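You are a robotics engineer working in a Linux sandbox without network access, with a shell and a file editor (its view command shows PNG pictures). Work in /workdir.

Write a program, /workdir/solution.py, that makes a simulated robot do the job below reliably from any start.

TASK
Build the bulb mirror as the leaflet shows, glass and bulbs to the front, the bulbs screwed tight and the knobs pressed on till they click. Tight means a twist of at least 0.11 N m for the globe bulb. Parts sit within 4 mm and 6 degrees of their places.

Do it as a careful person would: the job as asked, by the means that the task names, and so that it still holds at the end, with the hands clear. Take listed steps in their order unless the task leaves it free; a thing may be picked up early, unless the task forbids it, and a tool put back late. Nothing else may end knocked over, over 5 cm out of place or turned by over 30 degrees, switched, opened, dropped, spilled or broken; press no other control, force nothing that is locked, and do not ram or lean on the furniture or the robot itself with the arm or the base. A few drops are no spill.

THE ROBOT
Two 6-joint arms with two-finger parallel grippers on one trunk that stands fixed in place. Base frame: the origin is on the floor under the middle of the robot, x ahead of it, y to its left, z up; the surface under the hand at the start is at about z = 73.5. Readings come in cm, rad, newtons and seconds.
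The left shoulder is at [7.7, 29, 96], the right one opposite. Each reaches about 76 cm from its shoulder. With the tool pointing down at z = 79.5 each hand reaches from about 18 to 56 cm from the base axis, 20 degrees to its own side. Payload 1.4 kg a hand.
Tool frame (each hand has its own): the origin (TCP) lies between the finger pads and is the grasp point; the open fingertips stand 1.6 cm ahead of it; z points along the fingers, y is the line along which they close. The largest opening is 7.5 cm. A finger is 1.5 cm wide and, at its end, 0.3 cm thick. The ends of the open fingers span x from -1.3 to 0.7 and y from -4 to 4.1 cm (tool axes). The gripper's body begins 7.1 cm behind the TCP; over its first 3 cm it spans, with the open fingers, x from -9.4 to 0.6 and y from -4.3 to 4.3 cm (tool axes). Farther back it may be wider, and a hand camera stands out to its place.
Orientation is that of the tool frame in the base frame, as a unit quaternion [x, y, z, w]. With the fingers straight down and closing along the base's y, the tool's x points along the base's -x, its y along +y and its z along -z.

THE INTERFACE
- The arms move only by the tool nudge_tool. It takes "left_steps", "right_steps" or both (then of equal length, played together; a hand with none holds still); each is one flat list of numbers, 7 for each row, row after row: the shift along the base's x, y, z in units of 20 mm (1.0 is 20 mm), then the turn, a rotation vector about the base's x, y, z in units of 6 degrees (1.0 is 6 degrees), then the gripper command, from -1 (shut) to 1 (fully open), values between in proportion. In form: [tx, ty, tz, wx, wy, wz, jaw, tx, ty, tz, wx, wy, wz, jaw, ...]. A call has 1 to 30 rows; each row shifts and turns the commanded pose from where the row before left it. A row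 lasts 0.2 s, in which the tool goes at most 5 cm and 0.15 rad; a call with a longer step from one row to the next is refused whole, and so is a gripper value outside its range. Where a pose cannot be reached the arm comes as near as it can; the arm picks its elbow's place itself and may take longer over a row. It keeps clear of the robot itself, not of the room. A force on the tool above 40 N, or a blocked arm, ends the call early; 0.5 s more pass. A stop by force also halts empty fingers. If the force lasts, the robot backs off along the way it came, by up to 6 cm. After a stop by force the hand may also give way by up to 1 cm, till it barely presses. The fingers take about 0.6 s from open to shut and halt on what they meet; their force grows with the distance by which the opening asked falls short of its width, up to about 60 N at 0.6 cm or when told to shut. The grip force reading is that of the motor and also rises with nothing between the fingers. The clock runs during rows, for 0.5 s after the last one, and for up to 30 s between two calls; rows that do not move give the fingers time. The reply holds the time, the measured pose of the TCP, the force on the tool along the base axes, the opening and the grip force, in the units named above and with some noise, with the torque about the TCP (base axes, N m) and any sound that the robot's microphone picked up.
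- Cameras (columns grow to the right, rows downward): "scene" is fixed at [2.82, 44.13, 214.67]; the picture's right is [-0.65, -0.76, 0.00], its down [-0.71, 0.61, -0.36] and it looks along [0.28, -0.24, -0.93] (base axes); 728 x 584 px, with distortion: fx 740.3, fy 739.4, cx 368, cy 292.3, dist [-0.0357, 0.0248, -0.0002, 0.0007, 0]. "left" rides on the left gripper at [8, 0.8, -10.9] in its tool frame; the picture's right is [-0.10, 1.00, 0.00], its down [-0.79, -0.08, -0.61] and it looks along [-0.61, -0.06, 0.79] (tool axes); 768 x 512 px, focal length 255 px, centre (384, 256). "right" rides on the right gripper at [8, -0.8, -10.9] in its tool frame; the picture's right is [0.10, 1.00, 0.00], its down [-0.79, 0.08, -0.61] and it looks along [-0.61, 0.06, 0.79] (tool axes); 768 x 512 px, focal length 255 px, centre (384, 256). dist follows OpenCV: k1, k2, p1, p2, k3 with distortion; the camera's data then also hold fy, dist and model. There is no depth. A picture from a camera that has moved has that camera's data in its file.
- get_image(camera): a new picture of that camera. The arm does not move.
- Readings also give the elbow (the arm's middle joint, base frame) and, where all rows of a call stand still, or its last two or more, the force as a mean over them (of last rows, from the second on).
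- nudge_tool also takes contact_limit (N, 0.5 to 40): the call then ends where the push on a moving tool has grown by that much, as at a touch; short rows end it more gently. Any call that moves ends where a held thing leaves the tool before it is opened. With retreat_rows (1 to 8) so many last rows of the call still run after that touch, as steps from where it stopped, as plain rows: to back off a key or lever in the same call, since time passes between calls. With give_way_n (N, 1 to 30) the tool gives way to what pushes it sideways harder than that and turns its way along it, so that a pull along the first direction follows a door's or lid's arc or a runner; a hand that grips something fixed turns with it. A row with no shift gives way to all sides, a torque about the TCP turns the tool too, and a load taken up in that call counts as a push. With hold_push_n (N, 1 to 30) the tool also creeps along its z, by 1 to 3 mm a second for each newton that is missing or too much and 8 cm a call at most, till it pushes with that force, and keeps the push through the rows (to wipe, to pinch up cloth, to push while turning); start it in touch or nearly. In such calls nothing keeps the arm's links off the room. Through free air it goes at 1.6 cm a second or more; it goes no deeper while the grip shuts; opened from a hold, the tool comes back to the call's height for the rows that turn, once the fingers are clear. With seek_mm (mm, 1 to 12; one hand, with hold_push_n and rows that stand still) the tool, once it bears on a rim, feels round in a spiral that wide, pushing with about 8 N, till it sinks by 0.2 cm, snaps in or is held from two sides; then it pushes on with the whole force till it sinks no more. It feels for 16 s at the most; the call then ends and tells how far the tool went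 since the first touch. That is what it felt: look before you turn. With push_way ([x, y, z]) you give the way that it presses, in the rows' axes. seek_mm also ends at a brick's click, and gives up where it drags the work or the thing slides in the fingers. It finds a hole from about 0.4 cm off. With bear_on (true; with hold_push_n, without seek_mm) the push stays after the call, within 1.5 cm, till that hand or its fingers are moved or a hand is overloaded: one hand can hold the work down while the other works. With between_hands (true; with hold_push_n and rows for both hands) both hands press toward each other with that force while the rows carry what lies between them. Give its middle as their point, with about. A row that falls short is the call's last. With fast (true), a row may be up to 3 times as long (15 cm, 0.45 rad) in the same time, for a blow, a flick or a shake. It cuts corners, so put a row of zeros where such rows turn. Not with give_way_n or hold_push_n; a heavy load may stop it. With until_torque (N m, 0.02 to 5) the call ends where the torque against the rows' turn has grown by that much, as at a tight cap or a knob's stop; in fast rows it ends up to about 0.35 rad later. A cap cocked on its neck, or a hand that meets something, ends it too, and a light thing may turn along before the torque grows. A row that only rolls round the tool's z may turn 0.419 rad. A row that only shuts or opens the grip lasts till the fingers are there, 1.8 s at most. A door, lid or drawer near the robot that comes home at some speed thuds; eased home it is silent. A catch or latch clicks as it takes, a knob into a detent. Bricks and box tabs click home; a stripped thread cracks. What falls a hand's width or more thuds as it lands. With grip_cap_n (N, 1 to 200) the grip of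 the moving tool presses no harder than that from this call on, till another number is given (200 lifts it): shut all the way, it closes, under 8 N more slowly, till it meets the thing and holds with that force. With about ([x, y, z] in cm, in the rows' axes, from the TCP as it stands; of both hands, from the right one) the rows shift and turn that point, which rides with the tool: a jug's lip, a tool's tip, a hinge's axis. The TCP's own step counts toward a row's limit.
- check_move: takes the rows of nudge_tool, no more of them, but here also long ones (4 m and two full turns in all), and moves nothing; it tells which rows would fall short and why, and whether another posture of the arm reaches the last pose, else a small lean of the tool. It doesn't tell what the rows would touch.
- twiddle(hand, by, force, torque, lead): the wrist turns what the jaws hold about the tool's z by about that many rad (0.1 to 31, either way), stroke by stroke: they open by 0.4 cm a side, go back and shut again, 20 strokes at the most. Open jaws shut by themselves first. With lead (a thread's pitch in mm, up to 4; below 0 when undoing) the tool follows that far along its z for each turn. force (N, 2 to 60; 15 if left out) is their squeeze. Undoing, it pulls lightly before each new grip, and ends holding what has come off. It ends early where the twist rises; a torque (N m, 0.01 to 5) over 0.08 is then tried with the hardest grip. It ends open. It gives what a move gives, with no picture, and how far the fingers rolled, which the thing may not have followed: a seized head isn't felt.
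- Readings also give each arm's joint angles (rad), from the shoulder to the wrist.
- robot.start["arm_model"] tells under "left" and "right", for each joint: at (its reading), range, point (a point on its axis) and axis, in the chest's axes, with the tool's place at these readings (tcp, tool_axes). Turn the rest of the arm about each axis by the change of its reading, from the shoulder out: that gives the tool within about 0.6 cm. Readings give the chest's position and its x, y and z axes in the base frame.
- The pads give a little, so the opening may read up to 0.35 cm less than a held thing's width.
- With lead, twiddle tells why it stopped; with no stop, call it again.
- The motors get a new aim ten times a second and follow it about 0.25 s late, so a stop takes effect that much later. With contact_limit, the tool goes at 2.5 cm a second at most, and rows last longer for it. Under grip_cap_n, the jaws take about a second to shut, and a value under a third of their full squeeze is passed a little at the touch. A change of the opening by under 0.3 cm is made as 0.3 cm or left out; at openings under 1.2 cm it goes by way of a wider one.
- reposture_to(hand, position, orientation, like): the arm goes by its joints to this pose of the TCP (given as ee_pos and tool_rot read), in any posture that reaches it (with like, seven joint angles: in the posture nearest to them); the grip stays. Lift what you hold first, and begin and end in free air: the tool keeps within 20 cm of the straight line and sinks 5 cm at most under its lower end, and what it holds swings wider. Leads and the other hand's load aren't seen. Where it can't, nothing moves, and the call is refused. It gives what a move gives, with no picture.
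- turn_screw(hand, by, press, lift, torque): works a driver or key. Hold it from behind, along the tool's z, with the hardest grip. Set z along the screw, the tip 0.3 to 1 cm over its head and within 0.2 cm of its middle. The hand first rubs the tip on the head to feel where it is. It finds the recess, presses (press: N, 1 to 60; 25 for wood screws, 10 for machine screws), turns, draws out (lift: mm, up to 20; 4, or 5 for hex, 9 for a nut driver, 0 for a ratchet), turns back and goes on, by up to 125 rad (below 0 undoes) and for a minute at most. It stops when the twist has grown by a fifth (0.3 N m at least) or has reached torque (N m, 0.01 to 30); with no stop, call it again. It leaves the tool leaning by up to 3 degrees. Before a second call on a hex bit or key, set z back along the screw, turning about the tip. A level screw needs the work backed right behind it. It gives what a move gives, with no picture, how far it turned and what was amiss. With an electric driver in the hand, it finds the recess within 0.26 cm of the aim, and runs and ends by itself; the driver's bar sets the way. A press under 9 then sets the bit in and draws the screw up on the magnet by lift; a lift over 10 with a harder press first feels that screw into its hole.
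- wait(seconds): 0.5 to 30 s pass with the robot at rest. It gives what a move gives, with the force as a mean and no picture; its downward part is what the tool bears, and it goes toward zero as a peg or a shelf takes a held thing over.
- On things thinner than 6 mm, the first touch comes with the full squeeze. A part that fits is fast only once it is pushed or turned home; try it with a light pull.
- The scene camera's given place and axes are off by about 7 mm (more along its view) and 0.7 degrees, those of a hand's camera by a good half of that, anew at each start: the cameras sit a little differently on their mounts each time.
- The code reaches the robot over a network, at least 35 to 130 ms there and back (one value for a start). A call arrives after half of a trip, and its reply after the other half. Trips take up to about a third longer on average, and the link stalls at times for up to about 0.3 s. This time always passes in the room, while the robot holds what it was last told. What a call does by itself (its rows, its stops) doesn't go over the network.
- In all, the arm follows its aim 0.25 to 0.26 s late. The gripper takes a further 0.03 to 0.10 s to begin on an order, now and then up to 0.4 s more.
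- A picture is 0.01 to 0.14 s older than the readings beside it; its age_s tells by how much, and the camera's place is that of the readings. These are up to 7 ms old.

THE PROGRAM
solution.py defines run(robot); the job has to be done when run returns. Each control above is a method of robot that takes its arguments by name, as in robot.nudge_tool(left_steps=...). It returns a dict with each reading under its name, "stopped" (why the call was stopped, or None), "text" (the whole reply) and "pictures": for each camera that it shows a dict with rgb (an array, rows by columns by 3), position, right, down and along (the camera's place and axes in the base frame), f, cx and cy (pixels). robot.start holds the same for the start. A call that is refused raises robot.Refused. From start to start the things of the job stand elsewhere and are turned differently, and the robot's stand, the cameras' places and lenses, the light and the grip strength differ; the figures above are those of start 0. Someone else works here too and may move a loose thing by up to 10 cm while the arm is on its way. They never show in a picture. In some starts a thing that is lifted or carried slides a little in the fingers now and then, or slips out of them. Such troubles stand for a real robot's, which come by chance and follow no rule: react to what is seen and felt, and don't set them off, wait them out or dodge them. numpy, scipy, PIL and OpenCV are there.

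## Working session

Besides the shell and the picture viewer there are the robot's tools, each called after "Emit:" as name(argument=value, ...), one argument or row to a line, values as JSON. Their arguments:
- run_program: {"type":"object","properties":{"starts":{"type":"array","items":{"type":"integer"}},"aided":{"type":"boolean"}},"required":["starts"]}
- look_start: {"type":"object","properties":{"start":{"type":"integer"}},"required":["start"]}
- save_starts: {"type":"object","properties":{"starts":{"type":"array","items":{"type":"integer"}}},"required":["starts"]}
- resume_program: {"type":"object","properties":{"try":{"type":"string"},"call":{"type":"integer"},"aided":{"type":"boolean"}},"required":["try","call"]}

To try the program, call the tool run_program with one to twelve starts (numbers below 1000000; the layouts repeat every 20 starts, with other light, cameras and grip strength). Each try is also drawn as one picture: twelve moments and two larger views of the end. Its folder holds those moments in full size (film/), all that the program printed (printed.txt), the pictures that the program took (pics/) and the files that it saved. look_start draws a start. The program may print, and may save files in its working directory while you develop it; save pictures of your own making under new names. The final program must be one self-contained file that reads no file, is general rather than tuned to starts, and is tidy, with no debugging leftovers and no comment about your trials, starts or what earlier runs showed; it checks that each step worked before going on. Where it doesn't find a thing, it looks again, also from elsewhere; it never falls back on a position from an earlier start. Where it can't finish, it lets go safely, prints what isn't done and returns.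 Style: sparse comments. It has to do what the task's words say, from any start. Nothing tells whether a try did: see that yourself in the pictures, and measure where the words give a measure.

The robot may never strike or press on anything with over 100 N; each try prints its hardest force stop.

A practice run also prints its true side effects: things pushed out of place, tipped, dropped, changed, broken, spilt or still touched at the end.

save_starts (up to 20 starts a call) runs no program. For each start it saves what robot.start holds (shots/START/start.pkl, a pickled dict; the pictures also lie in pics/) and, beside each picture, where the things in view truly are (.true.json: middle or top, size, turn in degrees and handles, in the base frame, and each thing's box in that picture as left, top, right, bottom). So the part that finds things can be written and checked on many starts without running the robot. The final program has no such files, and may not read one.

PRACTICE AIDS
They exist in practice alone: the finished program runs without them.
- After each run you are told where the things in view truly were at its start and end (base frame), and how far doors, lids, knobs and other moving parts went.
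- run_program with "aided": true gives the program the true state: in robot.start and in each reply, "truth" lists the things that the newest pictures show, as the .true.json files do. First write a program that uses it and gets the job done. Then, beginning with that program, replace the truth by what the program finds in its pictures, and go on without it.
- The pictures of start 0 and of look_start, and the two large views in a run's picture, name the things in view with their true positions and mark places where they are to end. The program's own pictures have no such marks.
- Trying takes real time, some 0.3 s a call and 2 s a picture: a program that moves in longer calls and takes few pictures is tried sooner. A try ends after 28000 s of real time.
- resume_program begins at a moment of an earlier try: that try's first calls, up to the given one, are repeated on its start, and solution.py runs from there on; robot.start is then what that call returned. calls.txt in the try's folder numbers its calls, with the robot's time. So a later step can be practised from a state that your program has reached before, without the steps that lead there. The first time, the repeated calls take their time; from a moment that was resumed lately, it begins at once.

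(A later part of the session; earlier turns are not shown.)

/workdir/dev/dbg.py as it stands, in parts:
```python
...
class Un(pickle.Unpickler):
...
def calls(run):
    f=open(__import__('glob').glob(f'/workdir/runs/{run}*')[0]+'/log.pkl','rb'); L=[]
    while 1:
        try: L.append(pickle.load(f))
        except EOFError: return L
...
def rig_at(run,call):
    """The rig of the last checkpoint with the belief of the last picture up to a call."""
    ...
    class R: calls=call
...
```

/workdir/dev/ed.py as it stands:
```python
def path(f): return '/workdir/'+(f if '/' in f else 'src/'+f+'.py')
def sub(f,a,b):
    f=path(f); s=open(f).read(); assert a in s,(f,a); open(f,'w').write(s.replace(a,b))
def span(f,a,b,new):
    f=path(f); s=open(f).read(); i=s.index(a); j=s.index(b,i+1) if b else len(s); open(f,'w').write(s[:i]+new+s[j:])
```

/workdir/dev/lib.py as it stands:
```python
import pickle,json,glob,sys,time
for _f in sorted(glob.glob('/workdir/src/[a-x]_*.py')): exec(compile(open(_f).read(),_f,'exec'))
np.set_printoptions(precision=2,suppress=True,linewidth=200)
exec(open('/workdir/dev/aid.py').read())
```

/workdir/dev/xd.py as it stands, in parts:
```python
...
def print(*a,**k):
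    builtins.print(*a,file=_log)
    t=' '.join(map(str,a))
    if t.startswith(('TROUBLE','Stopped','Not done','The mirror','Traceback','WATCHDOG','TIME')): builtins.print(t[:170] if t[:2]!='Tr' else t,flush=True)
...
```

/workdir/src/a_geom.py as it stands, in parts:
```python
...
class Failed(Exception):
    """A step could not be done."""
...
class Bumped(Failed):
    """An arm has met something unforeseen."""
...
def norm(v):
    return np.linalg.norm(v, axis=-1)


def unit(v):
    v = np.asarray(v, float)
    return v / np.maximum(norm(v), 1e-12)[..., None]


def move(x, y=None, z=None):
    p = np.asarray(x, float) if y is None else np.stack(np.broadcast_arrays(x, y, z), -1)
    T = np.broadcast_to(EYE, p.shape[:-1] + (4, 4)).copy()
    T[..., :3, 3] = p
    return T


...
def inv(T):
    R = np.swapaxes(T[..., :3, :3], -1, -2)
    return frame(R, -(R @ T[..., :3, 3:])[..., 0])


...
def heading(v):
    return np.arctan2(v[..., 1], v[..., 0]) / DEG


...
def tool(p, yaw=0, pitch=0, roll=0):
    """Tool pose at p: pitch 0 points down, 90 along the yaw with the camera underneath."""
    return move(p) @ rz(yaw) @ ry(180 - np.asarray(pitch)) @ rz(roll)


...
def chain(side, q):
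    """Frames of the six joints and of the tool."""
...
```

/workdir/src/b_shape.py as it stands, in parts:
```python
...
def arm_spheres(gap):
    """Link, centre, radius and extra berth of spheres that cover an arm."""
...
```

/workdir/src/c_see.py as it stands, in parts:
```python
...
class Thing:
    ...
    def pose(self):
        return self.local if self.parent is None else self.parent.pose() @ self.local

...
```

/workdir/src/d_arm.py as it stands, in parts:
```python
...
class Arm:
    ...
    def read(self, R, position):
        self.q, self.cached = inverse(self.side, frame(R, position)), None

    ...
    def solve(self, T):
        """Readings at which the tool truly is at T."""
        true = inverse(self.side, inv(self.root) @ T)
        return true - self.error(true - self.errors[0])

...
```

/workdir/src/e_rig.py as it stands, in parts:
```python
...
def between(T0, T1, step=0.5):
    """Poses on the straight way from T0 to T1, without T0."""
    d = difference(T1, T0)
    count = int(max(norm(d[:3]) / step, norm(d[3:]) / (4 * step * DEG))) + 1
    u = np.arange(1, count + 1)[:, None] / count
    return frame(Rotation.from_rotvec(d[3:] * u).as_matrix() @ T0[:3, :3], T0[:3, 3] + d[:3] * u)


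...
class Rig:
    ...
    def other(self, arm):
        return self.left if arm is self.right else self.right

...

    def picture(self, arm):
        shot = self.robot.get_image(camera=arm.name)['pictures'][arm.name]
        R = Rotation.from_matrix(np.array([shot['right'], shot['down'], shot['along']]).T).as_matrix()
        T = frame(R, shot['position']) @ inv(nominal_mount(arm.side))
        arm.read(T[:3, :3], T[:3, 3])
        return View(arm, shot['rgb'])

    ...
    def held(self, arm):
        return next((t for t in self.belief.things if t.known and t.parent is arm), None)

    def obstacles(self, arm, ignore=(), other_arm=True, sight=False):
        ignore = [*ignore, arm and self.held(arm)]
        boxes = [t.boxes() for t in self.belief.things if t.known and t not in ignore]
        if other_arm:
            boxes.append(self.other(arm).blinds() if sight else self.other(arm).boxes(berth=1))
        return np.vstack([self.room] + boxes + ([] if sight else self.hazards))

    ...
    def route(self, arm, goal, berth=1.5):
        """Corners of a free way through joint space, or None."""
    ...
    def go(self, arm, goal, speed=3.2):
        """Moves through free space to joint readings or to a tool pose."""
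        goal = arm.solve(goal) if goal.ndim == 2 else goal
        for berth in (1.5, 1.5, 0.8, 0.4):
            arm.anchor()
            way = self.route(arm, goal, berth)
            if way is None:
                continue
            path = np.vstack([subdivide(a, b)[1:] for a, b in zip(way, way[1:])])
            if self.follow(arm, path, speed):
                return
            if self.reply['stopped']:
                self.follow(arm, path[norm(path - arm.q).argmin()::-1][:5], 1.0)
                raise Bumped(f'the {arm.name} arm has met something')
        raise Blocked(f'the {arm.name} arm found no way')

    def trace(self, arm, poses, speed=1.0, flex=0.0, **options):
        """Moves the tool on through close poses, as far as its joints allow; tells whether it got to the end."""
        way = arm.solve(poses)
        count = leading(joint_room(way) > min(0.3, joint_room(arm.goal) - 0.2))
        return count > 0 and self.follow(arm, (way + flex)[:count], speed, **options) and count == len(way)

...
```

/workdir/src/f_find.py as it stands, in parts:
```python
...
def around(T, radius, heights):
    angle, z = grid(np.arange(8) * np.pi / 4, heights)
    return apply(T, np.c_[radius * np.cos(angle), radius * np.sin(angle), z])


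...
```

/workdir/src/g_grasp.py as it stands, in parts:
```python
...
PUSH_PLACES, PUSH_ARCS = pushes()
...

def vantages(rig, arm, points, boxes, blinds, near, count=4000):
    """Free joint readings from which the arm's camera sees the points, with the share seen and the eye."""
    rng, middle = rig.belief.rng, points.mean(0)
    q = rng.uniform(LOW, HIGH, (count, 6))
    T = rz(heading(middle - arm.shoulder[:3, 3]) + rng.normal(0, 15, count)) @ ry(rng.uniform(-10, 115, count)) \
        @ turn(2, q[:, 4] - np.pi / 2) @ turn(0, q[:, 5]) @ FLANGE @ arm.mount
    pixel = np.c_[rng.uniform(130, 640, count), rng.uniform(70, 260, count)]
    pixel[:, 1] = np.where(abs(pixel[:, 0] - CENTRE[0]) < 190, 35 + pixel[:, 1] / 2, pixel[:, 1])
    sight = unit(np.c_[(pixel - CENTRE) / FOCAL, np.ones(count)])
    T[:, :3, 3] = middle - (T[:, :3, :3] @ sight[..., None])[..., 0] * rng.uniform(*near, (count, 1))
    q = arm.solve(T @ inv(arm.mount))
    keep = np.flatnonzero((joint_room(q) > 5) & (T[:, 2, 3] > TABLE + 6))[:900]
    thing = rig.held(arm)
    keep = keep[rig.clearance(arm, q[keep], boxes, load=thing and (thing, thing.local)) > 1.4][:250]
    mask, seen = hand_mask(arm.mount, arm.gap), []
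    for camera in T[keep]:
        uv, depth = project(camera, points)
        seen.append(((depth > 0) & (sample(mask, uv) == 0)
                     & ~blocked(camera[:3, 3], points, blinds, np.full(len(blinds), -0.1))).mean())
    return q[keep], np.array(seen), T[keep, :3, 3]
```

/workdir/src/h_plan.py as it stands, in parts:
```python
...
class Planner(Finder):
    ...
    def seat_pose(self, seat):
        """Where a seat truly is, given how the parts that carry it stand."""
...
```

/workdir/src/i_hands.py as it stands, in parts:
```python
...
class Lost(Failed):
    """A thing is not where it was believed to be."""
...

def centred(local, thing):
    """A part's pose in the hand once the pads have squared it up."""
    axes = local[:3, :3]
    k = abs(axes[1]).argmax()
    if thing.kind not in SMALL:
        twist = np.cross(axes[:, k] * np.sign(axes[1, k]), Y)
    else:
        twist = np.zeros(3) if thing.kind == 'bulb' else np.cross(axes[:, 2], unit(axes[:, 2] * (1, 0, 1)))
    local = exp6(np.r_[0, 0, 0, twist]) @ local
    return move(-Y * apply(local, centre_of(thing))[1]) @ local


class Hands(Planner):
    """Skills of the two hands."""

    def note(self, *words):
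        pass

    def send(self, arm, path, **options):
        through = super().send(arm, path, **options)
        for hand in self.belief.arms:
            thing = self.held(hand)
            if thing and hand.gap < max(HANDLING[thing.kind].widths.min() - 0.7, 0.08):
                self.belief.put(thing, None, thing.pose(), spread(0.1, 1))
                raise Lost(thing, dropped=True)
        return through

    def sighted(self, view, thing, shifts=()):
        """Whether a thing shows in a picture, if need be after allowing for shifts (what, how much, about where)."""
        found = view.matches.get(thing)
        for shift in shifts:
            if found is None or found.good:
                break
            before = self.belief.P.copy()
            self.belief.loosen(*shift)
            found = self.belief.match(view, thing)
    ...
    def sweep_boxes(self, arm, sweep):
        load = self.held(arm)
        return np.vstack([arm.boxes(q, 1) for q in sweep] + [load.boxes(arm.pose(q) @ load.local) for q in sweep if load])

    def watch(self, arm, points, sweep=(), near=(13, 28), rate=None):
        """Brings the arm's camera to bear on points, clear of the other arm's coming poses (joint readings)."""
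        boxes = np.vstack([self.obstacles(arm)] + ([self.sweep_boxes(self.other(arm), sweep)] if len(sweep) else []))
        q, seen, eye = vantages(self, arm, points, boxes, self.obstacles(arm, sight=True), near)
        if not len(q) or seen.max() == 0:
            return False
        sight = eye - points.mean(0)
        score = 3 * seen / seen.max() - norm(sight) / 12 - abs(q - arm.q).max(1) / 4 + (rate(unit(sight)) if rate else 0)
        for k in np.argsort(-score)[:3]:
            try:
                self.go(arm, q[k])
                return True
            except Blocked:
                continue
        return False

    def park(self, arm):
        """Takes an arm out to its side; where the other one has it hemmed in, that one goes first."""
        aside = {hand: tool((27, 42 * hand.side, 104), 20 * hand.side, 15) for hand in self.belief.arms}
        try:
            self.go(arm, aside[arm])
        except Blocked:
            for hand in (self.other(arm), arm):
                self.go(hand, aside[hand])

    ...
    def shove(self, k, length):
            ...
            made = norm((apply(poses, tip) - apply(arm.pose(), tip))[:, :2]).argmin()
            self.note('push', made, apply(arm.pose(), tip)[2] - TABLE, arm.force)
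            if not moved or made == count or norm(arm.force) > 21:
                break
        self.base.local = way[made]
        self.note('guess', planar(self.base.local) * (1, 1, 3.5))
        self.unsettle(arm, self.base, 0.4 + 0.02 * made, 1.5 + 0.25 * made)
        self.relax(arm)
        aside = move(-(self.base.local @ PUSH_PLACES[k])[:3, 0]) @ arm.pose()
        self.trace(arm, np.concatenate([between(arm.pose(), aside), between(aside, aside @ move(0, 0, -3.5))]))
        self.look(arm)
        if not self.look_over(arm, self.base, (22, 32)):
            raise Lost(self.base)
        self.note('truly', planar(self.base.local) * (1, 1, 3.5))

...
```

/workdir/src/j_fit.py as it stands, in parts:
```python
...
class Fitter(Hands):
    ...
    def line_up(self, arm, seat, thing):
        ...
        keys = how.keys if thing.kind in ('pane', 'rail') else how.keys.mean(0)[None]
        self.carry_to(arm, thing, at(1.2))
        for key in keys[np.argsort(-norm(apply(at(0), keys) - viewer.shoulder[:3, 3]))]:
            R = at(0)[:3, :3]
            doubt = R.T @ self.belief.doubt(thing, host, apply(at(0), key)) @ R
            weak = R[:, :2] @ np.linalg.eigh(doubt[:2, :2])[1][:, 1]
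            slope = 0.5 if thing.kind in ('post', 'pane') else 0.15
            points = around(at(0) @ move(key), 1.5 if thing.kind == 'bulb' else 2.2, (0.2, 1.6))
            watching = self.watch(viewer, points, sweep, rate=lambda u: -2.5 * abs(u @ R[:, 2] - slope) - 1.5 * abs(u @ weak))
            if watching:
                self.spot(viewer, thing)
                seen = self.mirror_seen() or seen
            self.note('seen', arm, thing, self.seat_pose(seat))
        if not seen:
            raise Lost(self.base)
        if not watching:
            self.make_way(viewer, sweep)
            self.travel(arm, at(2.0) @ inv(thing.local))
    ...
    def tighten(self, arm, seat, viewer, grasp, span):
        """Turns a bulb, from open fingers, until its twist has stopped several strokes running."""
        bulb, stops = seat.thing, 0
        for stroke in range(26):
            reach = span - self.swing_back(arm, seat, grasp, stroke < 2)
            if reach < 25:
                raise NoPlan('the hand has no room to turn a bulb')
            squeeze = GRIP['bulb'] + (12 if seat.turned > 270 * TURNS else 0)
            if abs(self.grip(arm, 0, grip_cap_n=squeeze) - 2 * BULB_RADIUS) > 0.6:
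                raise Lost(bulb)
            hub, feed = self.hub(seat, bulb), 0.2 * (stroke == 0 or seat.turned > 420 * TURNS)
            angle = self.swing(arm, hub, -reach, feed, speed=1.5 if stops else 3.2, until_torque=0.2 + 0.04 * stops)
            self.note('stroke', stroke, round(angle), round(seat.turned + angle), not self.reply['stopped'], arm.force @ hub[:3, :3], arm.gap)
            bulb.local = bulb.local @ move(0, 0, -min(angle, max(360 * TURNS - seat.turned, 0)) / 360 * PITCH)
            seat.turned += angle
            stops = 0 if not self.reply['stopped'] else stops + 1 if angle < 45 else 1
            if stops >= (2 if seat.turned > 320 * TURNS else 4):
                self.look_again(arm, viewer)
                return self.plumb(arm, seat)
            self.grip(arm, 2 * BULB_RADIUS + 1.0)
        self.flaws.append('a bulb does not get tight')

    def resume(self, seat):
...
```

```bash
cd /workdir; grep -n "SEAT\|STAND" runs/031_start126/log.txt | tail -8; awk '/SEAT 8 bulb/,0' runs/031_start126/log.txt | grep -v "^  look\|checkpoint\|^reach\|^near\|^cap\|^seen\|^grasp\|stopped in row" | cut -c1-125 | head -150
```

```text
364:SEAT 6 knob right
392:SEAT 7 knob right
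421:SEAT 8 bulb right
473:SEAT 9 bulb right
603:SEAT 10 bulb right
653:SEAT 11 bulb right
708:SEAT 12 bulb right
761:SEAT 13 bulb right
SEAT 8 bulb right
press 539 d [-0.02 -0.14  1.3 ] [ 0.5  0.1 -0.5] sd [0.6 0.7 0.3] F [-0.46 -0.5   0.35] gap 3.82 -0.4
press 540 d [0.02 0.06 0.98] [-0.3 -0.1  0.4] sd [0.6 0.7 0.4] F [-1.1   0.5  -0.78] gap 3.82 -1.6
press 541 d [-0.05  0.03  0.68] [ 0.3  0.  -0.3] sd [0.7 0.7 0.4] F [ 1.07  0.2  -0.32] gap 3.82 -1.1
press 542 d [-0.    0.02  0.49] [0.  0.1 0.6] sd [0.7 0.8 0.4] F [2.37 2.5  4.06] gap 3.82 3.3
first 543 d [0.05 0.1  0.44] [  0.1  -0.3 -24.6] sd [0.8 1.  0.5] F [-1.63  0.49  1.6 ] gap 3.82 25.2 0.0
first 544 d [-0.13 -0.03  0.12] [  -0.7    0.1 -135.6] sd [1.  1.2 0.6] F [2.93 2.3  5.4 ] gap 3.82 136.2 1.0
started 547 d [-0.01  0.05  0.53] [  -1.3    0.4 -136.2] sd [1.  1.4 0.2] F [-1.   -1.9  -1.59] gap 3.82
released 550 d [-0.02 -0.01  0.55] [-0.2  0.9  0. ] sd [0.4 0.6 0.2] F [ 0.59 -1.59 -0.99] gap 5.0 0.2
stroke 0 135 271 True [3.98 2.79 5.26] 3.74
stroke 1 134 405 True [-0.67  0.5  -0.52] 3.82
stroke 2 135 540 True [-0.8   0.01 -2.32] 3.82
stroke 3 135 675 True [-0.64  0.8  -1.83] 3.74
stroke 4 59 734 False [0.32 0.6  0.16] 3.82
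stroke 5 1 736 False [ 1.73 -0.7   0.08] 3.82
left 587 d [0.   0.08 0.  ] [-1.   0.4 -0.1] sd [0.5 0.6 0.4] F [-1.36 -1.   -0.43] gap 5.0 0.9
SEAT 9 bulb right
   !611  left hand out of reach, approached as far as the arm can: row 22 (row 22: the arm would meet the other arm; short by
   !612  left hand out of reach, approached as far as the arm can: row 1 (row 1: the arm would meet the other arm; short by 0
press 619 d [0.02 0.02 1.34] [-0.1  0.1 -0.1] sd [0.4 0.5 0.4] F [-0.58 -0.3   0.17] gap 3.82 0.3
press 620 d [-0.02 -0.02  1.34] [-0.2 -0.   0.1] sd [0.5 0.5 0.4] F [0.32 0.4  0.17] gap 3.82 0.3
press 621 d [-0.03 -0.02  1.34] [-0.2  0.1  0.1] sd [0.5 0.5 0.4] F [-0.91  0.4   0.01] gap 3.82 0.1
press 622 d [-0.03 -0.03  1.35] [-0.2  0.1  0.1] sd [0.5 0.6 0.4] F [0.22 0.2  0.18] gap 3.82 0.3
press 623 d [-0.02 -0.04  1.35] [-0.3  0.1  0.1] sd [0.6 0.6 0.4] F [-0.51  0.5  -0.04] gap 3.82 0.1
press 624 d [-0.02 -0.04  1.35] [-0.3  0.1  0.1] sd [0.6 0.6 0.4] F [-0.41 -0.6  -0.06] gap 3.82 0.1
press 625 d [-0.01 -0.04  1.35] [-0.3  0.1  0.1] sd [0.6 0.6 0.4] F [0.13 0.2  0.29] gap 3.82 0.4
press 626 d [-0.01 -0.04  1.35] [-0.3  0.1  0.1] sd [0.6 0.6 0.4] F [ 0.54 -0.8   0.34] gap 3.82 0.5
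press 627 d [-0.   -0.04  1.35] [-0.3  0.1  0.1] sd [0.6 0.6 0.4] F [-0.68  0.3   0.18] gap 3.82 0.3
press 628 d [-0.   -0.05  1.34] [-0.3  0.1  0.1] sd [0.7 0.7 0.5] F [-0.65  0.4   0.48] gap 3.82 0.6
press 629 d [-0.02 -0.03  1.32] [-0.2  0.1  0. ] sd [0.7 0.7 0.5] F [-1.81 -0.7   0.  ] gap 3.82 0.1
press 630 d [-0.02 -0.03  1.32] [-0.3  0.1  0.1] sd [0.7 0.7 0.5] F [-0.29  0.3   0.13] gap 3.82 0.3
   !634  left hand out of reach, approached as far as the arm can: row 2 (row 2: the arm would meet the other arm; short by 0
press 652 d [ 0.09 -0.03  1.36] [-0.4 -0.2  0.7] sd [0.9 0.4 0.3] F [-0.09  1.2   0.11] gap 3.82 -0.4
press 653 d [-0.01  0.02  0.99] [-0.3  0.3  0.4] sd [0.9 0.4 0.3] F [0.21 1.2  0.99] gap 3.82 0.5
press 654 d [-0.07  0.05  0.58] [ 0.2 -0.2 -0.2] sd [0.9 0.4 0.3] F [1.17 0.3  0.57] gap 3.82 0.0
press 655 d [0.01 0.05 0.38] [ 0.2 -0.2  0.1] sd [0.9 0.5 0.4] F [-2.41  1.88  6.12] gap 3.82 5.6
first 656 d [0.12 0.05 0.39] [  0.2  -0.5 -25.2] sd [1.  0.9 0.5] F [-1.68  0.09  3.72] gap 3.82 25.3 0.0
first 657 d [ 0.03 -0.06  0.3 ] [  -0.1   -0.6 -105.6] sd [0.9 1.2 0.7] F [1.69 3.68 7.67] gap 3.82 105.7 0.0
started 660 d [0.02 0.04 0.49] [   0.7    1.  -106.2] sd [1.9 0.4 0.4] F [-2.09 -3.   -5.8 ] gap 3.82
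released 663 d [0.01 0.02 0.52] [0.9 0.  0.1] sd [0.7 0.3 0.4] F [ 0.39  1.2  -0.95] gap 5.04 0.2
   !664  right hand out of reach, approached as far as the arm can: row 11 (row 11: the arm would meet the other arm; short b
stroke 0 92 198 True [ 4.65 14.2   5.62] 3.82
   !671  right hand out of reach, approached as far as the arm can: row 15 (row 15: the arm would meet the other arm; short b
   !676  right hand out of reach, approached as far as the arm can: row 7 (row 7: the arm would meet the other arm; short by 
stroke 1 27 225 True [-0.97  0.4  -1.39] 3.78
   !678  right hand out of reach, approached as far as the arm can: row 1 (row 1: the arm would meet the other arm; short by 
   !680  right hand out of reach, approached as far as the arm can: row 1 (row 1: the arm would meet the other arm; short by 
stroke 2 0 225 True [ 0.07 -0.2  -1.12] 3.78
   !682  right hand out of reach, approached as far as the arm can: row 1 (row 1: the arm would meet the other arm; short by 
   !685  right hand out of reach, approached as far as the arm can: row 6 (row 6: the arm would meet the other arm; short by 
stroke 3 22 248 True [ 0.61 -0.1  -0.78] 3.74
   !690  right hand out of reach, approached as far as the arm can: row 7 (row 7: the arm would meet the other arm; short by 
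stroke 4 25 272 True [ 0.52 -0.4   0.14] 3.82
   !692  right hand out of reach, approached as far as the arm can: row 1 (row 1: the arm would meet the other arm; short by 
   !694  right hand out of reach, approached as far as the arm can: row 1 (row 1: the arm would meet the other arm; short by 
stroke 5 0 272 True [-0.04  0.4  -0.3 ] 3.74
   !696  right hand out of reach, approached as far as the arm can: row 1 (row 1: the arm would meet the other arm; short by 
   !699  right hand out of reach, approached as far as the arm can: row 6 (row 6: the arm would meet the other arm; short by 
stroke 6 23 295 True [0.27 0.8  0.57] 3.82
   !704  right hand out of reach, approached as far as the arm can: row 7 (row 7: the arm would meet the other arm; short by 
stroke 7 25 320 True [ 2.04  1.   -0.64] 3.85
   !709  right hand out of reach, approached as far as the arm can: row 7 (row 7: the arm would meet the other arm; short by 
stroke 8 26 346 True [ 0.42  0.51 -4.08] 3.85
   !713  right hand out of reach, approached as far as the arm can: row 7 (row 7: the arm would meet the other arm; short by 
stroke 9 22 368 True [ 0.45 -0.2  -1.26] 3.82
   !718  right hand out of reach, approached as far as the arm can: row 7 (row 7: the arm would meet the other arm; short by 
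stroke 10 26 394 True [-0.58 -0.1  -0.64] 3.78
   !723  right hand out of reach, approached as far as the arm can: row 7 (row 7: the arm would meet the other arm; short by 
stroke 11 23 417 True [-0.15 -0.6  -1.29] 3.82
   !728  right hand out of reach, approached as far as the arm can: row 7 (row 7: the arm would meet the other arm; short by 
stroke 12 23 439 True [-0.69 -0.4  -2.44] 3.85
   !733  right hand out of reach, approached as far as the arm can: row 7 (row 7: the arm would meet the other arm; short by 
stroke 13 23 463 True [-0.11  0.2  -0.89] 3.85
   !738  right hand out of reach, approached as far as the arm can: row 7 (row 7: the arm would meet the other arm; short by 
stroke 14 23 485 True [-0.01  0.1  -0.91] 3.78
   !743  right hand out of reach, approached as far as the arm can: row 6 (row 6: the arm would meet the other arm; short by 
stroke 15 21 507 True [ 0.01 -0.1  -0.81] 3.74
   !748  right hand out of reach, approached as far as the arm can: row 7 (row 7: the arm would meet the other arm; short by 
stroke 16 23 530 True [ 0.06  1.1  -2.02] 3.85
   !753  right hand out of reach, approached as far as the arm can: row 7 (row 7: the arm would meet the other arm; short by 
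stroke 17 26 556 True [ 0.3  -0.6  -1.75] 3.85
   !755  right hand out of reach, approached as far as the arm can: row 1 (row 1: the arm would meet the other arm; short by 
   !757  right hand out of reach, approached as far as the arm can: row 1 (row 1: the arm would meet the other arm; short by 
stroke 18 0 556 True [ 0.2   0.8  -0.02] 3.85
   !759  right hand out of reach, approached as far as the arm can: row 1 (row 1: the arm would meet the other arm; short by 
   !761  right hand out of reach, approached as far as the arm can: row 1 (row 1: the arm would meet the other arm; short by 
stroke 19 0 556 True [-0.68 -0.1  -0.62] 3.85
   !763  right hand out of reach, approached as far as the arm can: row 1 (row 1: the arm would meet the other arm; short by 
   !765  right hand out of reach, approached as far as the arm can: row 1 (row 1: the arm would meet the other arm; short by 
stroke 20 0 556 True [-0.01  0.2  -0.91] 3.85
   !767  right hand out of reach, approached as far as the arm can: row 1 (row 1: the arm would meet the other arm; short by 
   !769  right hand out of reach, approached as far as the arm can: row 1 (row 1: the arm would meet the other arm; short by 
stroke 21 0 556 True [-0.64 -0.2  -2.04] 3.85
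   !774  right hand out of reach, approached as far as the arm can: row 7 (row 7: the arm would meet the other arm; short by 
stroke 22 22 578 True [-0.46  1.1  -2.16] 3.82
   !779  right hand out of reach, approached as far as the arm can: row 7 (row 7: the arm would meet the other arm; short by 
stroke 23 22 599 True [-0.07 -0.1  -0.6 ] 3.78
   !784  right hand out of reach, approached as far as the arm can: row 7 (row 7: the arm would meet the other arm; short by 
stroke 24 24 623 True [ 0.17  0.6  -1.93] 3.78
   !789  right hand out of reach, approached as far as the arm can: row 7 (row 7: the arm would meet the other arm; short by 
stroke 25 22 645 True [ 0.47 -0.4  -0.26] 3.82
   !792  right hand out of reach, approached as far as the arm can: row 1 (row 1: the arm would meet the other arm; short by 
left 794 d [-0.06  0.07  0.12] [ 0.  -1.4 -0.2] sd [0.7 0.3 0.4] F [ 0.05 -0.92 -2.11] gap 6.23 0.7
SEAT 10 bulb right
press 823 d [-0.    0.03  1.18] [-0.  -0.1 -0.5] sd [0.4 0.4 0.3] F [1.46 0.89 2.25] gap 3.85 2.0
press 824 d [ 0.04 -0.11  0.88] [-0.  -0.2 -0.5] sd [0.4 0.5 0.3] F [2.04 1.3  0.27] gap 3.85 0.0
press 825 d [-0.03  0.    0.6 ] [-0.1 -0.1 -0.6] sd [0.5 0.5 0.3] F [1.8  1.7  0.81] gap 3.85 0.5
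press 826 d [-0.04  0.01  0.42] [-0.2  0.   0.8] sd [0.5 0.5 0.4] F [0.58 1.69 3.36] gap 3.85 3.1
first 827 d [-0.11  0.16  0.29] [  0.2   0.3 -24.8] sd [0.8 0.9 0.5] F [ 0.99 -0.41  2.5 ] gap 3.85 25.6 0.0
first 828 d [0.13 0.06 0.21] [  -0.2    0.4 -150.3] sd [0.9 1.1 0.6] F [-0.63  0.99  3.3 ] gap 3.85 151.1 0.0
started 831 d [ 0.05 -0.01  0.5 ] [   0.1    2.2 -150.4] sd [0.7 1.8 0.3] F [-2.01 -0.27 -2.7 ] gap 3.85
released 834 d [ 0.06 -0.01  0.45] [ 0.   0.4 -0. ] sd [0.4 0.5 0.3] F [0.44 1.89 1.37] gap 5.04 0.6
stroke 0 149 300 True [ 0.73  0.71 -0.68] 3.85
stroke 1 150 450 True [ 0.14  0.61 -1.42] 3.82
stroke 2 149 600 True [ 0.16  0.01 -1.33] 3.85
stroke 3 122 722 False [-0.23  0.7  -0.27] 3.82
stroke 4 1 723 False [ 1.09  0.   -0.12] 3.82
plumb 0.22 0.29 4.1
plumb 0.22 0.21 5.6
plumb 0.22 0.05 6.9
left 869 d [ 0.11  0.07 -0.03] [-0.3  0.3 -0.2] sd [0.4 0.4 0.5] F [-1.02 -1.6  -0.98] gap 5.0 1.4
SEAT 11 bulb right
press 902 d [-0.12 -0.1   1.36] [-0.2  0.2 -0. ] sd [0.8 0.5 0.3] F [0.56 0.   0.54] gap 3.85 0.2
press 903 d [-0.01  0.01  1.05] [ 0.1 -0.1 -0.3] sd [0.8 0.5 0.4] F [-0.23  0.7   0.63] gap 3.85 0.3
press 904 d [ 0.02 -0.17  0.7 ] [ 0.1  0.1 -0.3] sd [0.8 0.6 0.4] F [0.68 0.1  1.63] gap 3.85 1.3
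press 905 d [-0.09  0.06  0.4 ] [-0.2  0.2  0. ] sd [0.8 0.6 0.4] F [ 0.41 -1.8   2.77] gap 3.85 2.4
press 906 d [-0.02  0.11  0.11] [-0.  -0.1 -0.1] sd [0.8 0.6 0.4] F [-0.27  4.68  8.59] gap 3.89 8.2
first 907 d [ 0.03  0.18 -0.  ] [  0.1  -0.2 -24.5] sd [0.9 1.  0.5] F [-1.03  1.29  3.44] gap 3.89 24.4 0.0
first 908 d [ 0.09  0.15 -0.04] [  -0.2   -0.8 -105.7] sd [0.9 1.2 0.6] F [-0.48  1.19  2.97] gap 3.85 105.6 0.0
started 911 d [-0.05 -0.    0.55] [   1.     0.5 -105.8] sd [1.7 0.6 0.3] F [-1.19 -1.13 -2.72] gap 3.85
plumb 0.41 0.07 2.9
released 915 d [-0.08 -0.02  0.54] [ 1.4 -2.1 -0.1] sd [0.7 0.4 0.3] F [-0.17  0.6  -0.58] gap 4.97 0.8
stroke 0 105 211 True [0.43 2.59 1.98] 3.78
stroke 1 105 316 True [0.51 0.09 0.95] 3.89
stroke 2 105 421 True [0.59 2.1  0.85] 3.78
stroke 3 105 527 True [0.85 0.89 1.32] 3.89
stroke 4 105 632 True [0.04 1.88 2.12] 3.82
stroke 5 89 721 False [-0.29 -0.    0.13] 3.89
stroke 6 2 723 False [0.45 1.1  0.46] 3.89
left 957 d [ 0.03  0.04 -0.11] [ 0.7 -1.6 -0.2] sd [0.7 0.3 0.4] F [-1.09 -1.4  -0.67] gap 5.08 1.6
SEAT 12 bulb right
press 989 d [0.08 0.14 1.17] [ 0.2 -0.2 -0.6] sd [0.6 0.6 0.4] F [-0.43  0.3  -0.25] gap 3.82 -0.8
press 990 d [ 0.04 -0.05  0.96] [ 0.   0.1 -0.3] sd [0.6 0.7 0.4] F [0.81 0.7  0.  ] gap 3.82 -0.5
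press 991 d [-0.08  0.03  0.58] [-0.1 -0.  -0.2] sd [0.6 0.7 0.4] F [ 0.13 -0.4   1.09] gap 3.82 0.6
press 992 d [-0.01 -0.01  0.32] [-0.1  0.1 -0.1] sd [0.6 0.7 0.5] F [0.45 2.   1.25] gap 3.82 0.7
press 993 d [-0.02  0.02 -0.05] [ 0.1 -0.2 -0.3] sd [0.6 0.7 0.5] F [0.89 1.9  2.41] gap 3.82 1.9
first 994 d [-0.05  0.07 -0.17] [  0.2  -0.3 -24.2] sd [0.8 0.9 0.5] F [-0.57  0.2   1.98] gap 3.82 23.9 0.0
first 995 d [ 0.07 -0.   -0.17] [  -0.8   -0.3 -150.2] sd [0.9 1.1 0.6] F [-0.44  1.4   1.36] gap 3.82 150.0 0.0
started 998 d [ 0.02 -0.15  0.43] [   1.4    1.5 -150.9] sd [0.4 1.9 0.5] F [-0.41 -1.1  -0.08] gap 3.82
plumb 0.59 0.2 1.3
```

```bash
cd /workdir; grep -c "meet the other arm" runs/0{29,30,31}*/log.txt | grep -v ":0"; grep -h "out of reach" runs/0{29,30,31}*/log.txt | sed 's/.*(row [0-9]*: //; s/; short.*//' | sort | uniq -c; cat > dev/t.py <<'E'
exec(open('/workdir/dev/lib.py').read()); exec(open('/workdir/dev/dbg.py').read()); exec(open('/workdir/dev/common.py').read())
import glob
tab=arm_spheres(4)
def sp(side,q):
    C=chain(side,q); T=C[tab[:,0].astype(int)]; return (T[:,:3,:3]@tab[:,1:4,None])[...,0]+T[:,:3,3]
for run in sorted(glob.glob('/workdir/runs/0[23][0-9]_*')):
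    try: L=calls(run.split('/')[-1])
    except Exception: continue
    n=0
    for c,name,k,r in L:
        if name=='nudge_tool' and 'meet the other arm' in r['text']:
            n+=1
            if n>3: break
            a,b=(sp(s,np.delete(r[nm+'_joint angles'],2)) for s,nm in((1,'left'),(-1,'right')))
            D=cdist(a,b)-tab[:,4][:,None]-tab[:,4]; i,j=np.unravel_index(D.argmin(),D.shape)
            B=np.array([0, 3.4, 3.4, 2.2, 1.5, 0, 0.5])[tab[:,0].astype(int)]*(tab[:,4]>1.5)
            E1=D-tab[:,5][:,None]-B; E2=D-B[:,None]-tab[:,5]
            print(run[-12:],c,list(k)[0][:5],'gap %.1f'%D.min(),'L',i,int(tab[i,0]),'R',j,int(tab[j,0]),'model L moves %.1f R moves %.1f'%(E1.min(),E2.min()))
E
python dev/t.py
```

```text
runs/030_start101/log.txt:1
runs/030_start106/log.txt:4
runs/031_start126/log.txt:39
      1 joint 6 at its end (1 is at the shoulder)
      3 the arm can't take that pose from this posture
     44 the arm would meet the other arm
s/025_start5 515 left_ gap 4.6 L 5 2 R 9 2 model L moves 0.0 R moves 0.0
/028_start70 616 right gap 0.1 L 0 1 R 11 3 model L moves -3.3 R moves -4.3
030_start101 622 right gap 1.0 L 15 6 R 7 2 model L moves -3.0 R moves -0.7
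030_start106 23 left_ gap 2.4 L 10 3 R 63 6 model L moves 1.4 R moves 0.1
030_start106 24 left_ gap 2.4 L 10 3 R 63 6 model L moves 1.4 R moves 0.1
030_start106 25 left_ gap 2.4 L 10 3 R 63 6 model L moves 1.4 R moves 0.1
031_start126 611 left_ gap 3.1 L 15 6 R 5 2 model L moves -0.9 R moves 1.4
031_start126 612 left_ gap 3.1 L 15 6 R 5 2 model L moves -0.9 R moves 1.4
031_start126 634 left_ gap 3.7 L 15 6 R 5 2 model L moves -0.3 R moves 2.0
```

```bash
cd /workdir; cat > dev/t.py <<'E'
exec(open('/workdir/dev/ed.py').read())
sub('e_rig',"""    def picture(self, arm):""","""    def crowded(self):
        \"\"\"Whether the robot has cut the last move short to keep its arms apart.\"\"\"
        return 'meet the other arm' in self.reply['text']

    def picture(self, arm):""")
sub('e_rig',"""                raise Bumped(f'the {arm.name} arm has met something')
""","""                raise Bumped(f'the {arm.name} arm has met something')
            if self.crowded():
                break
""")
sub('i_hands',"""                raise Lost(thing, dropped=True)
        return through
""","""                raise Lost(thing, dropped=True)
        idle = self.other(arm)
        if self.crowded() and not self.held(idle) and not self.yielding:
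            self.yielding = True
            try:
                with suppress(Blocked):
                    self.go(idle, aside(idle))
            finally:
                self.yielding = False
        return through
""")
sub('i_hands','''    """Skills of the two hands."""
''','''    """Skills of the two hands."""

    yielding = False
''')
sub('i_hands','''def centred(local''','''def aside(arm):
    return tool((27, 42 * arm.side, 104), 20 * arm.side, 15)


def centred(local''')
sub('i_hands',"        aside = {hand: tool((27, 42 * hand.side, 104), 20 * hand.side, 15) for hand in self.belief.arms}\n","")
sub('i_hands',"aside[arm]","aside(arm)")
sub('i_hands',"aside[hand]","aside(hand)")
sub('i_hands',"""        aside = move(-(self.base.local @ PUSH_PLACES[k])[:3, 0]) @ arm.pose()
        self.trace(arm, np.concatenate([between(arm.pose(), aside), between(aside, aside @ move(0, 0, -3.5))]))""","""        off = move(-(self.base.local @ PUSH_PLACES[k])[:3, 0]) @ arm.pose()
        self.trace(arm, np.concatenate([between(arm.pose(), off), between(off, off @ move(0, 0, -3.5))]))""")
sub('j_fit',"        self.flaws.append('a bulb does not get tight')\n","        raise Failed('a bulb does not get tight')\n")
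E
python dev/t.py; grep -n "aside" src/*.py | cut -c1-140; sed -n '/SEAT 0/,/checkpoint lined/p' runs/031_start138/log.txt | cut -c1-170; echo;  sed -n '/SEAT 0/,/checkpoint lined/p' runs/031_start123/log.txt | cut -c1-170
```

```text
src/g_grasp.py:50:    high, aside, tilt = grid((0, 1), (0, -0.3, 0.3), np.arange(-50, 41, 10))
src/g_grasp.py:51:    high, aside, tilt = (v[(aside == 0) | (high == 1) & (abs(tilt) < 25)] for v in (high, aside, tilt))
src/g_grasp.py:52:    tips = move(aside, 0, 0.4 + fingertip_depth(tilt, 0.8)) @ ry(180 + tilt) @ move(0.2, 0, -0.8)
src/g_grasp.py:53:    costs = high + abs(aside) + abs(tilt) / 80
src/g_grasp.py:56:    table['finial'] = Handling('finial', move(0, 0, 0.85 * high) @ tips, costs, 2.1, aside == 0, spins, 1.3, [(0, 0, 0)])
src/i_hands.py:23:def aside(arm):
src/i_hands.py:59:                    self.go(idle, aside(idle))
src/i_hands.py:129:            self.go(arm, aside(arm))
src/i_hands.py:132:                self.go(hand, aside(hand))
src/j_fit.py:187:        aside, height = self.miss(bulb, self.seat_pose(seat))
src/j_fit.py:188:        return angle, aside < 0.6 and height < start + 0.1
src/j_fit.py:342:        aside, height = min(self.miss(thing, T) for T in (self.seat_pose(seat), self.base.pose() @ seat.local))
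src/j_fit.py:343:        return seen and aside < 0.45 and height < (0.9 if thing.kind == 'bulb' else 0.45)
SEAT 0 post left
drag left 19 19
  look 54 l po0.75/2/3 po0.70/1/1 fi0.71/0/1 fr0.86/1/0 ra0.75/1/0
reach frame tray [0.  0.7 0.6]
  look 56 l po0.70/4/1 po0.79/1/1 fr0.87/0/0 ra0.76/1/0 fi0.69/0/0
reach frame tray [ 0.6 -0.6  0.7]
haul [-10.47  -0.78   0.11   0.01  -0.     0.  ] [4.1 2.8 1.3] [-0.29  0.3   0.01] 0.36
haul [-8.13 -0.91  0.    0.    0.   -0.01] [3.4 1.2 4.1] [-0.13  0.32  0.08] 0.36
haul [-4.7  -0.56  0.    0.    0.   -0.01] [3.8 1.9 0.4] [-0.31  0.32  0.11] 0.36
haul [-2.29 -0.22  0.    0.    0.   -0.  ] [3.7 1.6 4. ] [-0.29  0.42  0.09] 0.36
  look 66 l fi0.74/1/0 po0.75/1/18 po0.68/1/1 fr0.86/1/1 ra0.80/1/0
  look 69 l fi0.73/1/2 po0.77/2/2 po0.75/1/1 fr0.73/2/1 ra0.82/1/0 ba0.84/2/1
reach post [ 0.2  0.8 -0.5]
  look 71 l fr0.34/1/1 po0.77/5/1 po0.72/1/0 ra0.80/2/0 fi0.65/0/1 ba0.84/3/1
reach post [ 0.9 -0.1  1.2]
reach post [-0.7 -0.1 -0.3]
grasp post 73 [ 0.07 -0.03  0.08] [0.15 0.22 0.14]
  look 76 l fr0.77/2/2 po0.73/2/1 ra0.83/1/0 fi0.69/0/1 ba0.83/1/1 po0.70/1/3
checkpoint fetched 76 t 177.4
  look 78 l po0.77/0/2 pa0.68/5/4
seen 79 d [0.16 0.09 3.45] [ 0.2 -0.3 -0.2] sd [0.9 1.  0.8] F [ 0.09 -0.05 -0.1 ] gap 3.56
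TROUBLE 79 Lost('the base is not where it was') line_up < fit < fill < <lambda>
  look 81 r bu0.89/1/7 bu0.61/2/1 bu0.95/1/1 bu0.74/1/1 bu0.79/1/1 bu0.66/1/1 ba0.58/3/1 po0.68/3/1 fr0.69/1/1 po0.71/4/1 pa0.79/1/1
  look 84 l po0.77/0/2 pa0.75/2/2
seen 85 d [ 0.06 -0.04  3.36] [-0.2  0.2 -0.1] sd [0.6 0.9 0.5] F [ 0.49  0.07 -0.3 ] gap 3.56
TROUBLE 85 Lost('the base is not where it was') line_up < fit < fill < <lambda>
  look 88 r ba0.72/2/2 po0.63/1/1 fr0.86/0/1 fi0.92/0/0
  look 92 l po0.76/0/2 pa0.81/1/2
seen 93 d [0.27 0.04 3.67] [ 0.2 -0.5 -0.2] sd [0.6 0.9 0.5] F [-0.51 -0.52 -0.5 ] gap 3.56
TROUBLE 93 Lost('the base is not where it was') line_up < fit < fill < <lambda>
  look 96 r kn0.82/2/6 bu0.90/1/2 bu0.61/1/1 ba0.73/2/1 po0.77/2/0 fr0.78/0/0
  look 100 l po0.73/0/2 pa0.77/2/2
seen 101 d [ 0.13 -0.01  3.6 ] [-0.1 -0.2  0.1] sd [0.6 1.  0.6] F [-1.56 -0.97 -0.2 ] gap 3.56
TROUBLE 101 Lost('the base is not where it was') line_up < fit < fill < <lambda>
  look 102 r bu0.86/2/2 kn0.95/0/1 bu0.80/1/0 bu0.70/1/0 kn0.85/1/0 bu0.78/1/0 bu0.75/0/0 bu0.83/0/0 bu0.79/0/0 pa0.75/1/0
  look 104 r bu0.64/0/1 bu0.84/1/0 bu0.68/1/0 kn0.93/0/0 bu0.85/1/0 bu0.87/1/0 po0.73/2/1 pa0.58/1/1
  look 106 r kn0.89/1/2 bu0.75/1/1 kn0.94/0/1 bu0.93/0/0 bu0.75/0/0 po0.77/1/0 fi0.66/0/1 po0.85/1/0
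  found base [48.23 17.37 73.51] -61.0 
  look 109 l po0.74/0/2 pa0.73/2/2
  look 112 r po0.84/2/2 ba0.73/1/1 pa0.43/1/2
seen 112 d [0.05 0.11 3.35] [ 0.3 -0.3 -0.3] sd [0.6 0.4 0.3] F [ 0.03 -0.36 -0.2 ] gap 3.56
  look 114 l po0.77/0/0 pa0.79/3/1
  look 115 r po0.81/2/0 ba0.74/1/0 pa0.43/0/1
near 116 d [-0.03 -0.02  2.47] [-0.3 -0.2 -0.1] sd [0.5 0.3 0.3] F [-1.88  0.12 -1.89] gap 3.56
checkpoint lined up 116 t 336.0

SEAT 0 post left
  look 74 l po0.71/2/2 fr0.68/1/1 po0.76/1/0 ra0.78/1/1 fi0.63/0/1 ba0.78/2/1
reach post [ 0.3 -0.6  0.3]
  look 76 l fr0.68/1/1 po0.75/0/1 po0.70/1/0 ra0.76/1/0 fi0.60/0/1 ba0.76/1/1
reach post [-1.2  0.9  0.2]
reach post [-0.3 -0.1 -0.9]
grasp post 78 [-0.01  0.04  0.07] [-0.63 -0.19  0.64]
  look 81 l po0.72/1/2 fr0.72/0/1 ra0.78/0/0 fi0.62/0/1 ba0.78/2/1 po0.59/1/3
checkpoint fetched 81 t 171.3
  look 84 l po0.71/1/1 fi0.57/0/3 fr0.48/1/1 ra0.71/1/1
seen 85 d [ 0.22 -0.08  3.47] [ 0.3 -0.1 -0.3] sd [0.8 1.3 0.8] F [-2.89 -0.96 -0.39] gap 3.57
TROUBLE 85 Lost('the base is not where it was') line_up < fit < fill < <lambda>
  look 87 r ba0.89/1/3 fi0.73/0/0 fi0.75/0/0 fr0.86/1/0 po0.82/1/0 ra0.78/0/0
  look 90 l fi0.70/0/1 fr0.36/1/1 ra0.71/0/1 po0.71/0/1
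seen 91 d [-0.12 -0.01  3.38] [ 0.4  0.3 -0.2] sd [0.8 1.3 0.8] F [-0.98  0.07 -0.3 ] gap 3.57
TROUBLE 91 Lost('the base is not where it was') line_up < fit < fill < <lambda>
  look 93 r ba0.91/0/2 fi0.72/0/0 fi0.72/0/0 po0.58/2/5 fr0.88/0/0 po0.87/0/0 ra0.78/0/0
  look 95 l fi0.61/0/1 fr0.37/1/1 ra0.71/1/1 po0.68/1/1
seen 96 d [ 0.52 -0.09  3.38] [-0.  -1.4  0.1] sd [0.7 1.2 0.7] F [-2.73  0.19 -1.6 ] gap 3.57
TROUBLE 96 Lost('the base is not where it was') line_up < fit < fill < <lambda>
  look 98 r ba0.87/0/1 fi0.73/0/0 fi0.76/0/0 po0.75/1/3 fr0.88/0/0 po0.84/0/0 ra0.71/1/0
  look 101 l fi0.64/0/1 fr0.40/1/1 ra0.71/1/1 po0.74/0/1
seen 102 d [0.01 0.06 3.73] [ 0.2  0.5 -0.1] sd [0.6 1.1 0.7] F [-3.1  -0.51 -1.1 ] gap 3.57
TROUBLE 102 Lost('the base is not where it was') line_up < fit < fill < <lambda>
  look 103 r bu0.93/1/2 bu0.93/0/0 bu0.69/1/0 bu0.75/0/0 bu0.80/0/0 bu0.92/1/0 bu0.80/0/0 po0.70/1/1 ba0.85/1/0 pa0.73/1/0
  look 105 l fi0.58/0/1 fr0.41/1/1 ra0.71/0/1 po0.72/0/1
  look 108 r ba0.83/1/2 po0.79/1/1 fi0.69/0/0
seen 108 d [0.45 0.09 3.59] [ 0.1 -1.   0.2] sd [0.5 0.3 0.3] F [-0.76 -0.16 -0.9 ] gap 3.57
  look 110 l po0.72/0/0 ba0.60/2/1 fi0.53/0/1 fr0.35/0/1 ra0.75/2/0
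  look 111 r po0.80/2/0 ba0.83/1/0 fi0.69/0/0
near 112 d [0.24 0.03 2.82] [-0.  -0.5  0.1] sd [0.4 0.3 0.3] F [-2.78 -0.12 -0.7 ] gap 3.57
near 113 d [-0.04 -0.08  2.19] [-0.1 -0.2  0.1] sd [0.5 0.4 0.4] F [ 1.78 -0.49 -1.2 ] gap 3.57
checkpoint lined up 113 t 245.8
```

```bash
cd /workdir; sed -i 's/def aside(arm)/def berth_of(arm)/; s/aside(idle)/berth_of(idle)/; s/aside(arm))/berth_of(arm))/; s/aside(hand))/berth_of(hand))/' src/i_hands.py; sed -i 's/berth_of/side_pose/g' src/i_hands.py; cat > dev/t.py <<'E'
exec(open('/workdir/dev/lib.py').read()); exec(open('/workdir/dev/dbg.py').read()); exec(open('/workdir/dev/common.py').read())
for run,call in (('031_start138',78),('031_start123',84)):
    s=rig_at(run,call); arm,viewer=s.left,s.right; seat=s.seats[0]; thing=s.held(arm); how=seat.how
    at=lambda h: s.seat_pose(seat)@move(0,0,how.stroke+h)
    print(run,'base',s.base.pose()[:2,3],heading(s.base.pose()[:3,1]),'seat',at(0)[:3,3],'tool z',arm.pose()[:3,2],'tool x',arm.pose()[:3,0])
    sweep = arm.solve(at(np.linspace(-how.stroke, 2, 4)) @ inv(thing.local))
    sweep = [*sweep, arm.solve(at(-how.stroke) @ inv(thing.local) @ move(0, 0, -4))]
    points=around(at(0)@move(how.keys.mean(0)),2.2,(0.2,1.6))
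    boxes = np.vstack([s.obstacles(viewer), s.sweep_boxes(arm, sweep)])
    for near,count in (((13,28),4000),((13,28),4000),((13,28),20000),((22,40),4000)):
        q,seen,eye=vantages(s,viewer,points,boxes,s.obstacles(viewer,sight=True),near,count)
        print('  ',near,count,len(q),seen.round(2)[:12],norm(eye-points.mean(0)).round()[:12])
        print('      routes',[s.route(viewer,x,1.5) is not None for x in q[:3]])
E
python dev/t.py
```

```text
031_start138 base [48.15 17.16] 28.973444049794015 seat [55.16  9.05 76.61] tool z [ 0.85  0.48 -0.19] tool x [-0.19 -0.07 -0.98]
   (13, 28) 4000 0 [] []
      routes []
   (13, 28) 4000 0 [] []
      routes []
   (13, 28) 20000 1 [0.88] [24.]
      routes [True]
   (22, 40) 4000 28 [0.75 0.69 0.88 0.75 0.69 0.75 0.62 0.75 0.94 0.69 1.   0.31] [38. 39. 36. 37. 38. 37. 35. 40. 35. 39. 39. 37.]
      routes [True, True, True]
031_start123 base [42.27  4.88] 27.870822003497146 seat [49.12 -3.37 76.52] tool z [ 0.82  0.43 -0.37] tool x [-0.33 -0.17 -0.93]
   (13, 28) 4000 0 [] []
      routes []
   (13, 28) 4000 1 [0.81] [24.]
      routes [True]
   (13, 28) 20000 2 [0.88 0.94] [27. 24.]
      routes [True, False]
   (22, 40) 4000 22 [0.69 0.56 0.81 1.   0.81 0.19 0.88 0.81 0.69 0.56 0.56 0.88] [32. 36. 39. 39. 39. 39. 23. 35. 39. 38. 38. 36.]
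      routes [True, True, True]
```

```bash
cd /workdir; cat > dev/t.py <<'E'
exec(open('/workdir/dev/ed.py').read())
span('i_hands',"        q, seen, eye = vantages(","    def park(",'''        for count in (4000, 24000):
            q, seen, eye = vantages(self, arm, points, boxes, self.obstacles(arm, sight=True), near, count)
            if not seen.any():
                continue
            sight = eye - points.mean(0)
            score = 3 * seen / seen.max() - norm(sight) / 12 - abs(q - arm.q).max(1) / 4 + rate(unit(sight))
            for k in np.argsort(-score)[:3]:
                with suppress(Blocked):
                    self.go(arm, q[k])
                    return True
        return False

''')
sub('i_hands',"near=(13, 28), rate=None):","near=(13, 28), rate=lambda sight: 0):")
sub('g_grasp',"near, count=4000):","near, count):")
sub('j_fit',"""            watching = self.watch(viewer, points, sweep, rate=lambda u: -2.5 * abs(u @ R[:, 2] - slope) - 1.5 * abs(u @ weak))
""","""            watching = any(self.watch(viewer, points, sweep, near,
                                      lambda u: -2.5 * abs(u @ R[:, 2] - slope) - 1.5 * abs(u @ weak))
                           for near in ((13, 28), (26, 38)))
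""")
E
python dev/t.py; grep -n "   !" runs/031_start130/log.txt | grep -v "as much as was asked\|heard: snap\|torque" | cut -c1-250; python - <<'E'
exec(open('/workdir/dev/lib.py').read()); exec(open('/workdir/dev/dbg.py').read())
for c,name,k,r in calls('031_start130'):
    if r.get('stopped') and 'torque' not in r['stopped'] and 'twist' not in r['stopped']: print(c,r['stopped'][:200])
E
```

```text
313:   !383 stopped in row 6 (right hand): the force on the tool passed its limit at 41 N (the reading 
184 stopped in row 6 (right hand): the force on the tool changed by as much as was asked; the commanded pose now lies on the row's line, as far along as the tool got
383 stopped in row 6 (right hand): the force on the tool passed its limit at 41 N (the readings are from after the stop); the commanded pose is now the measured one
```

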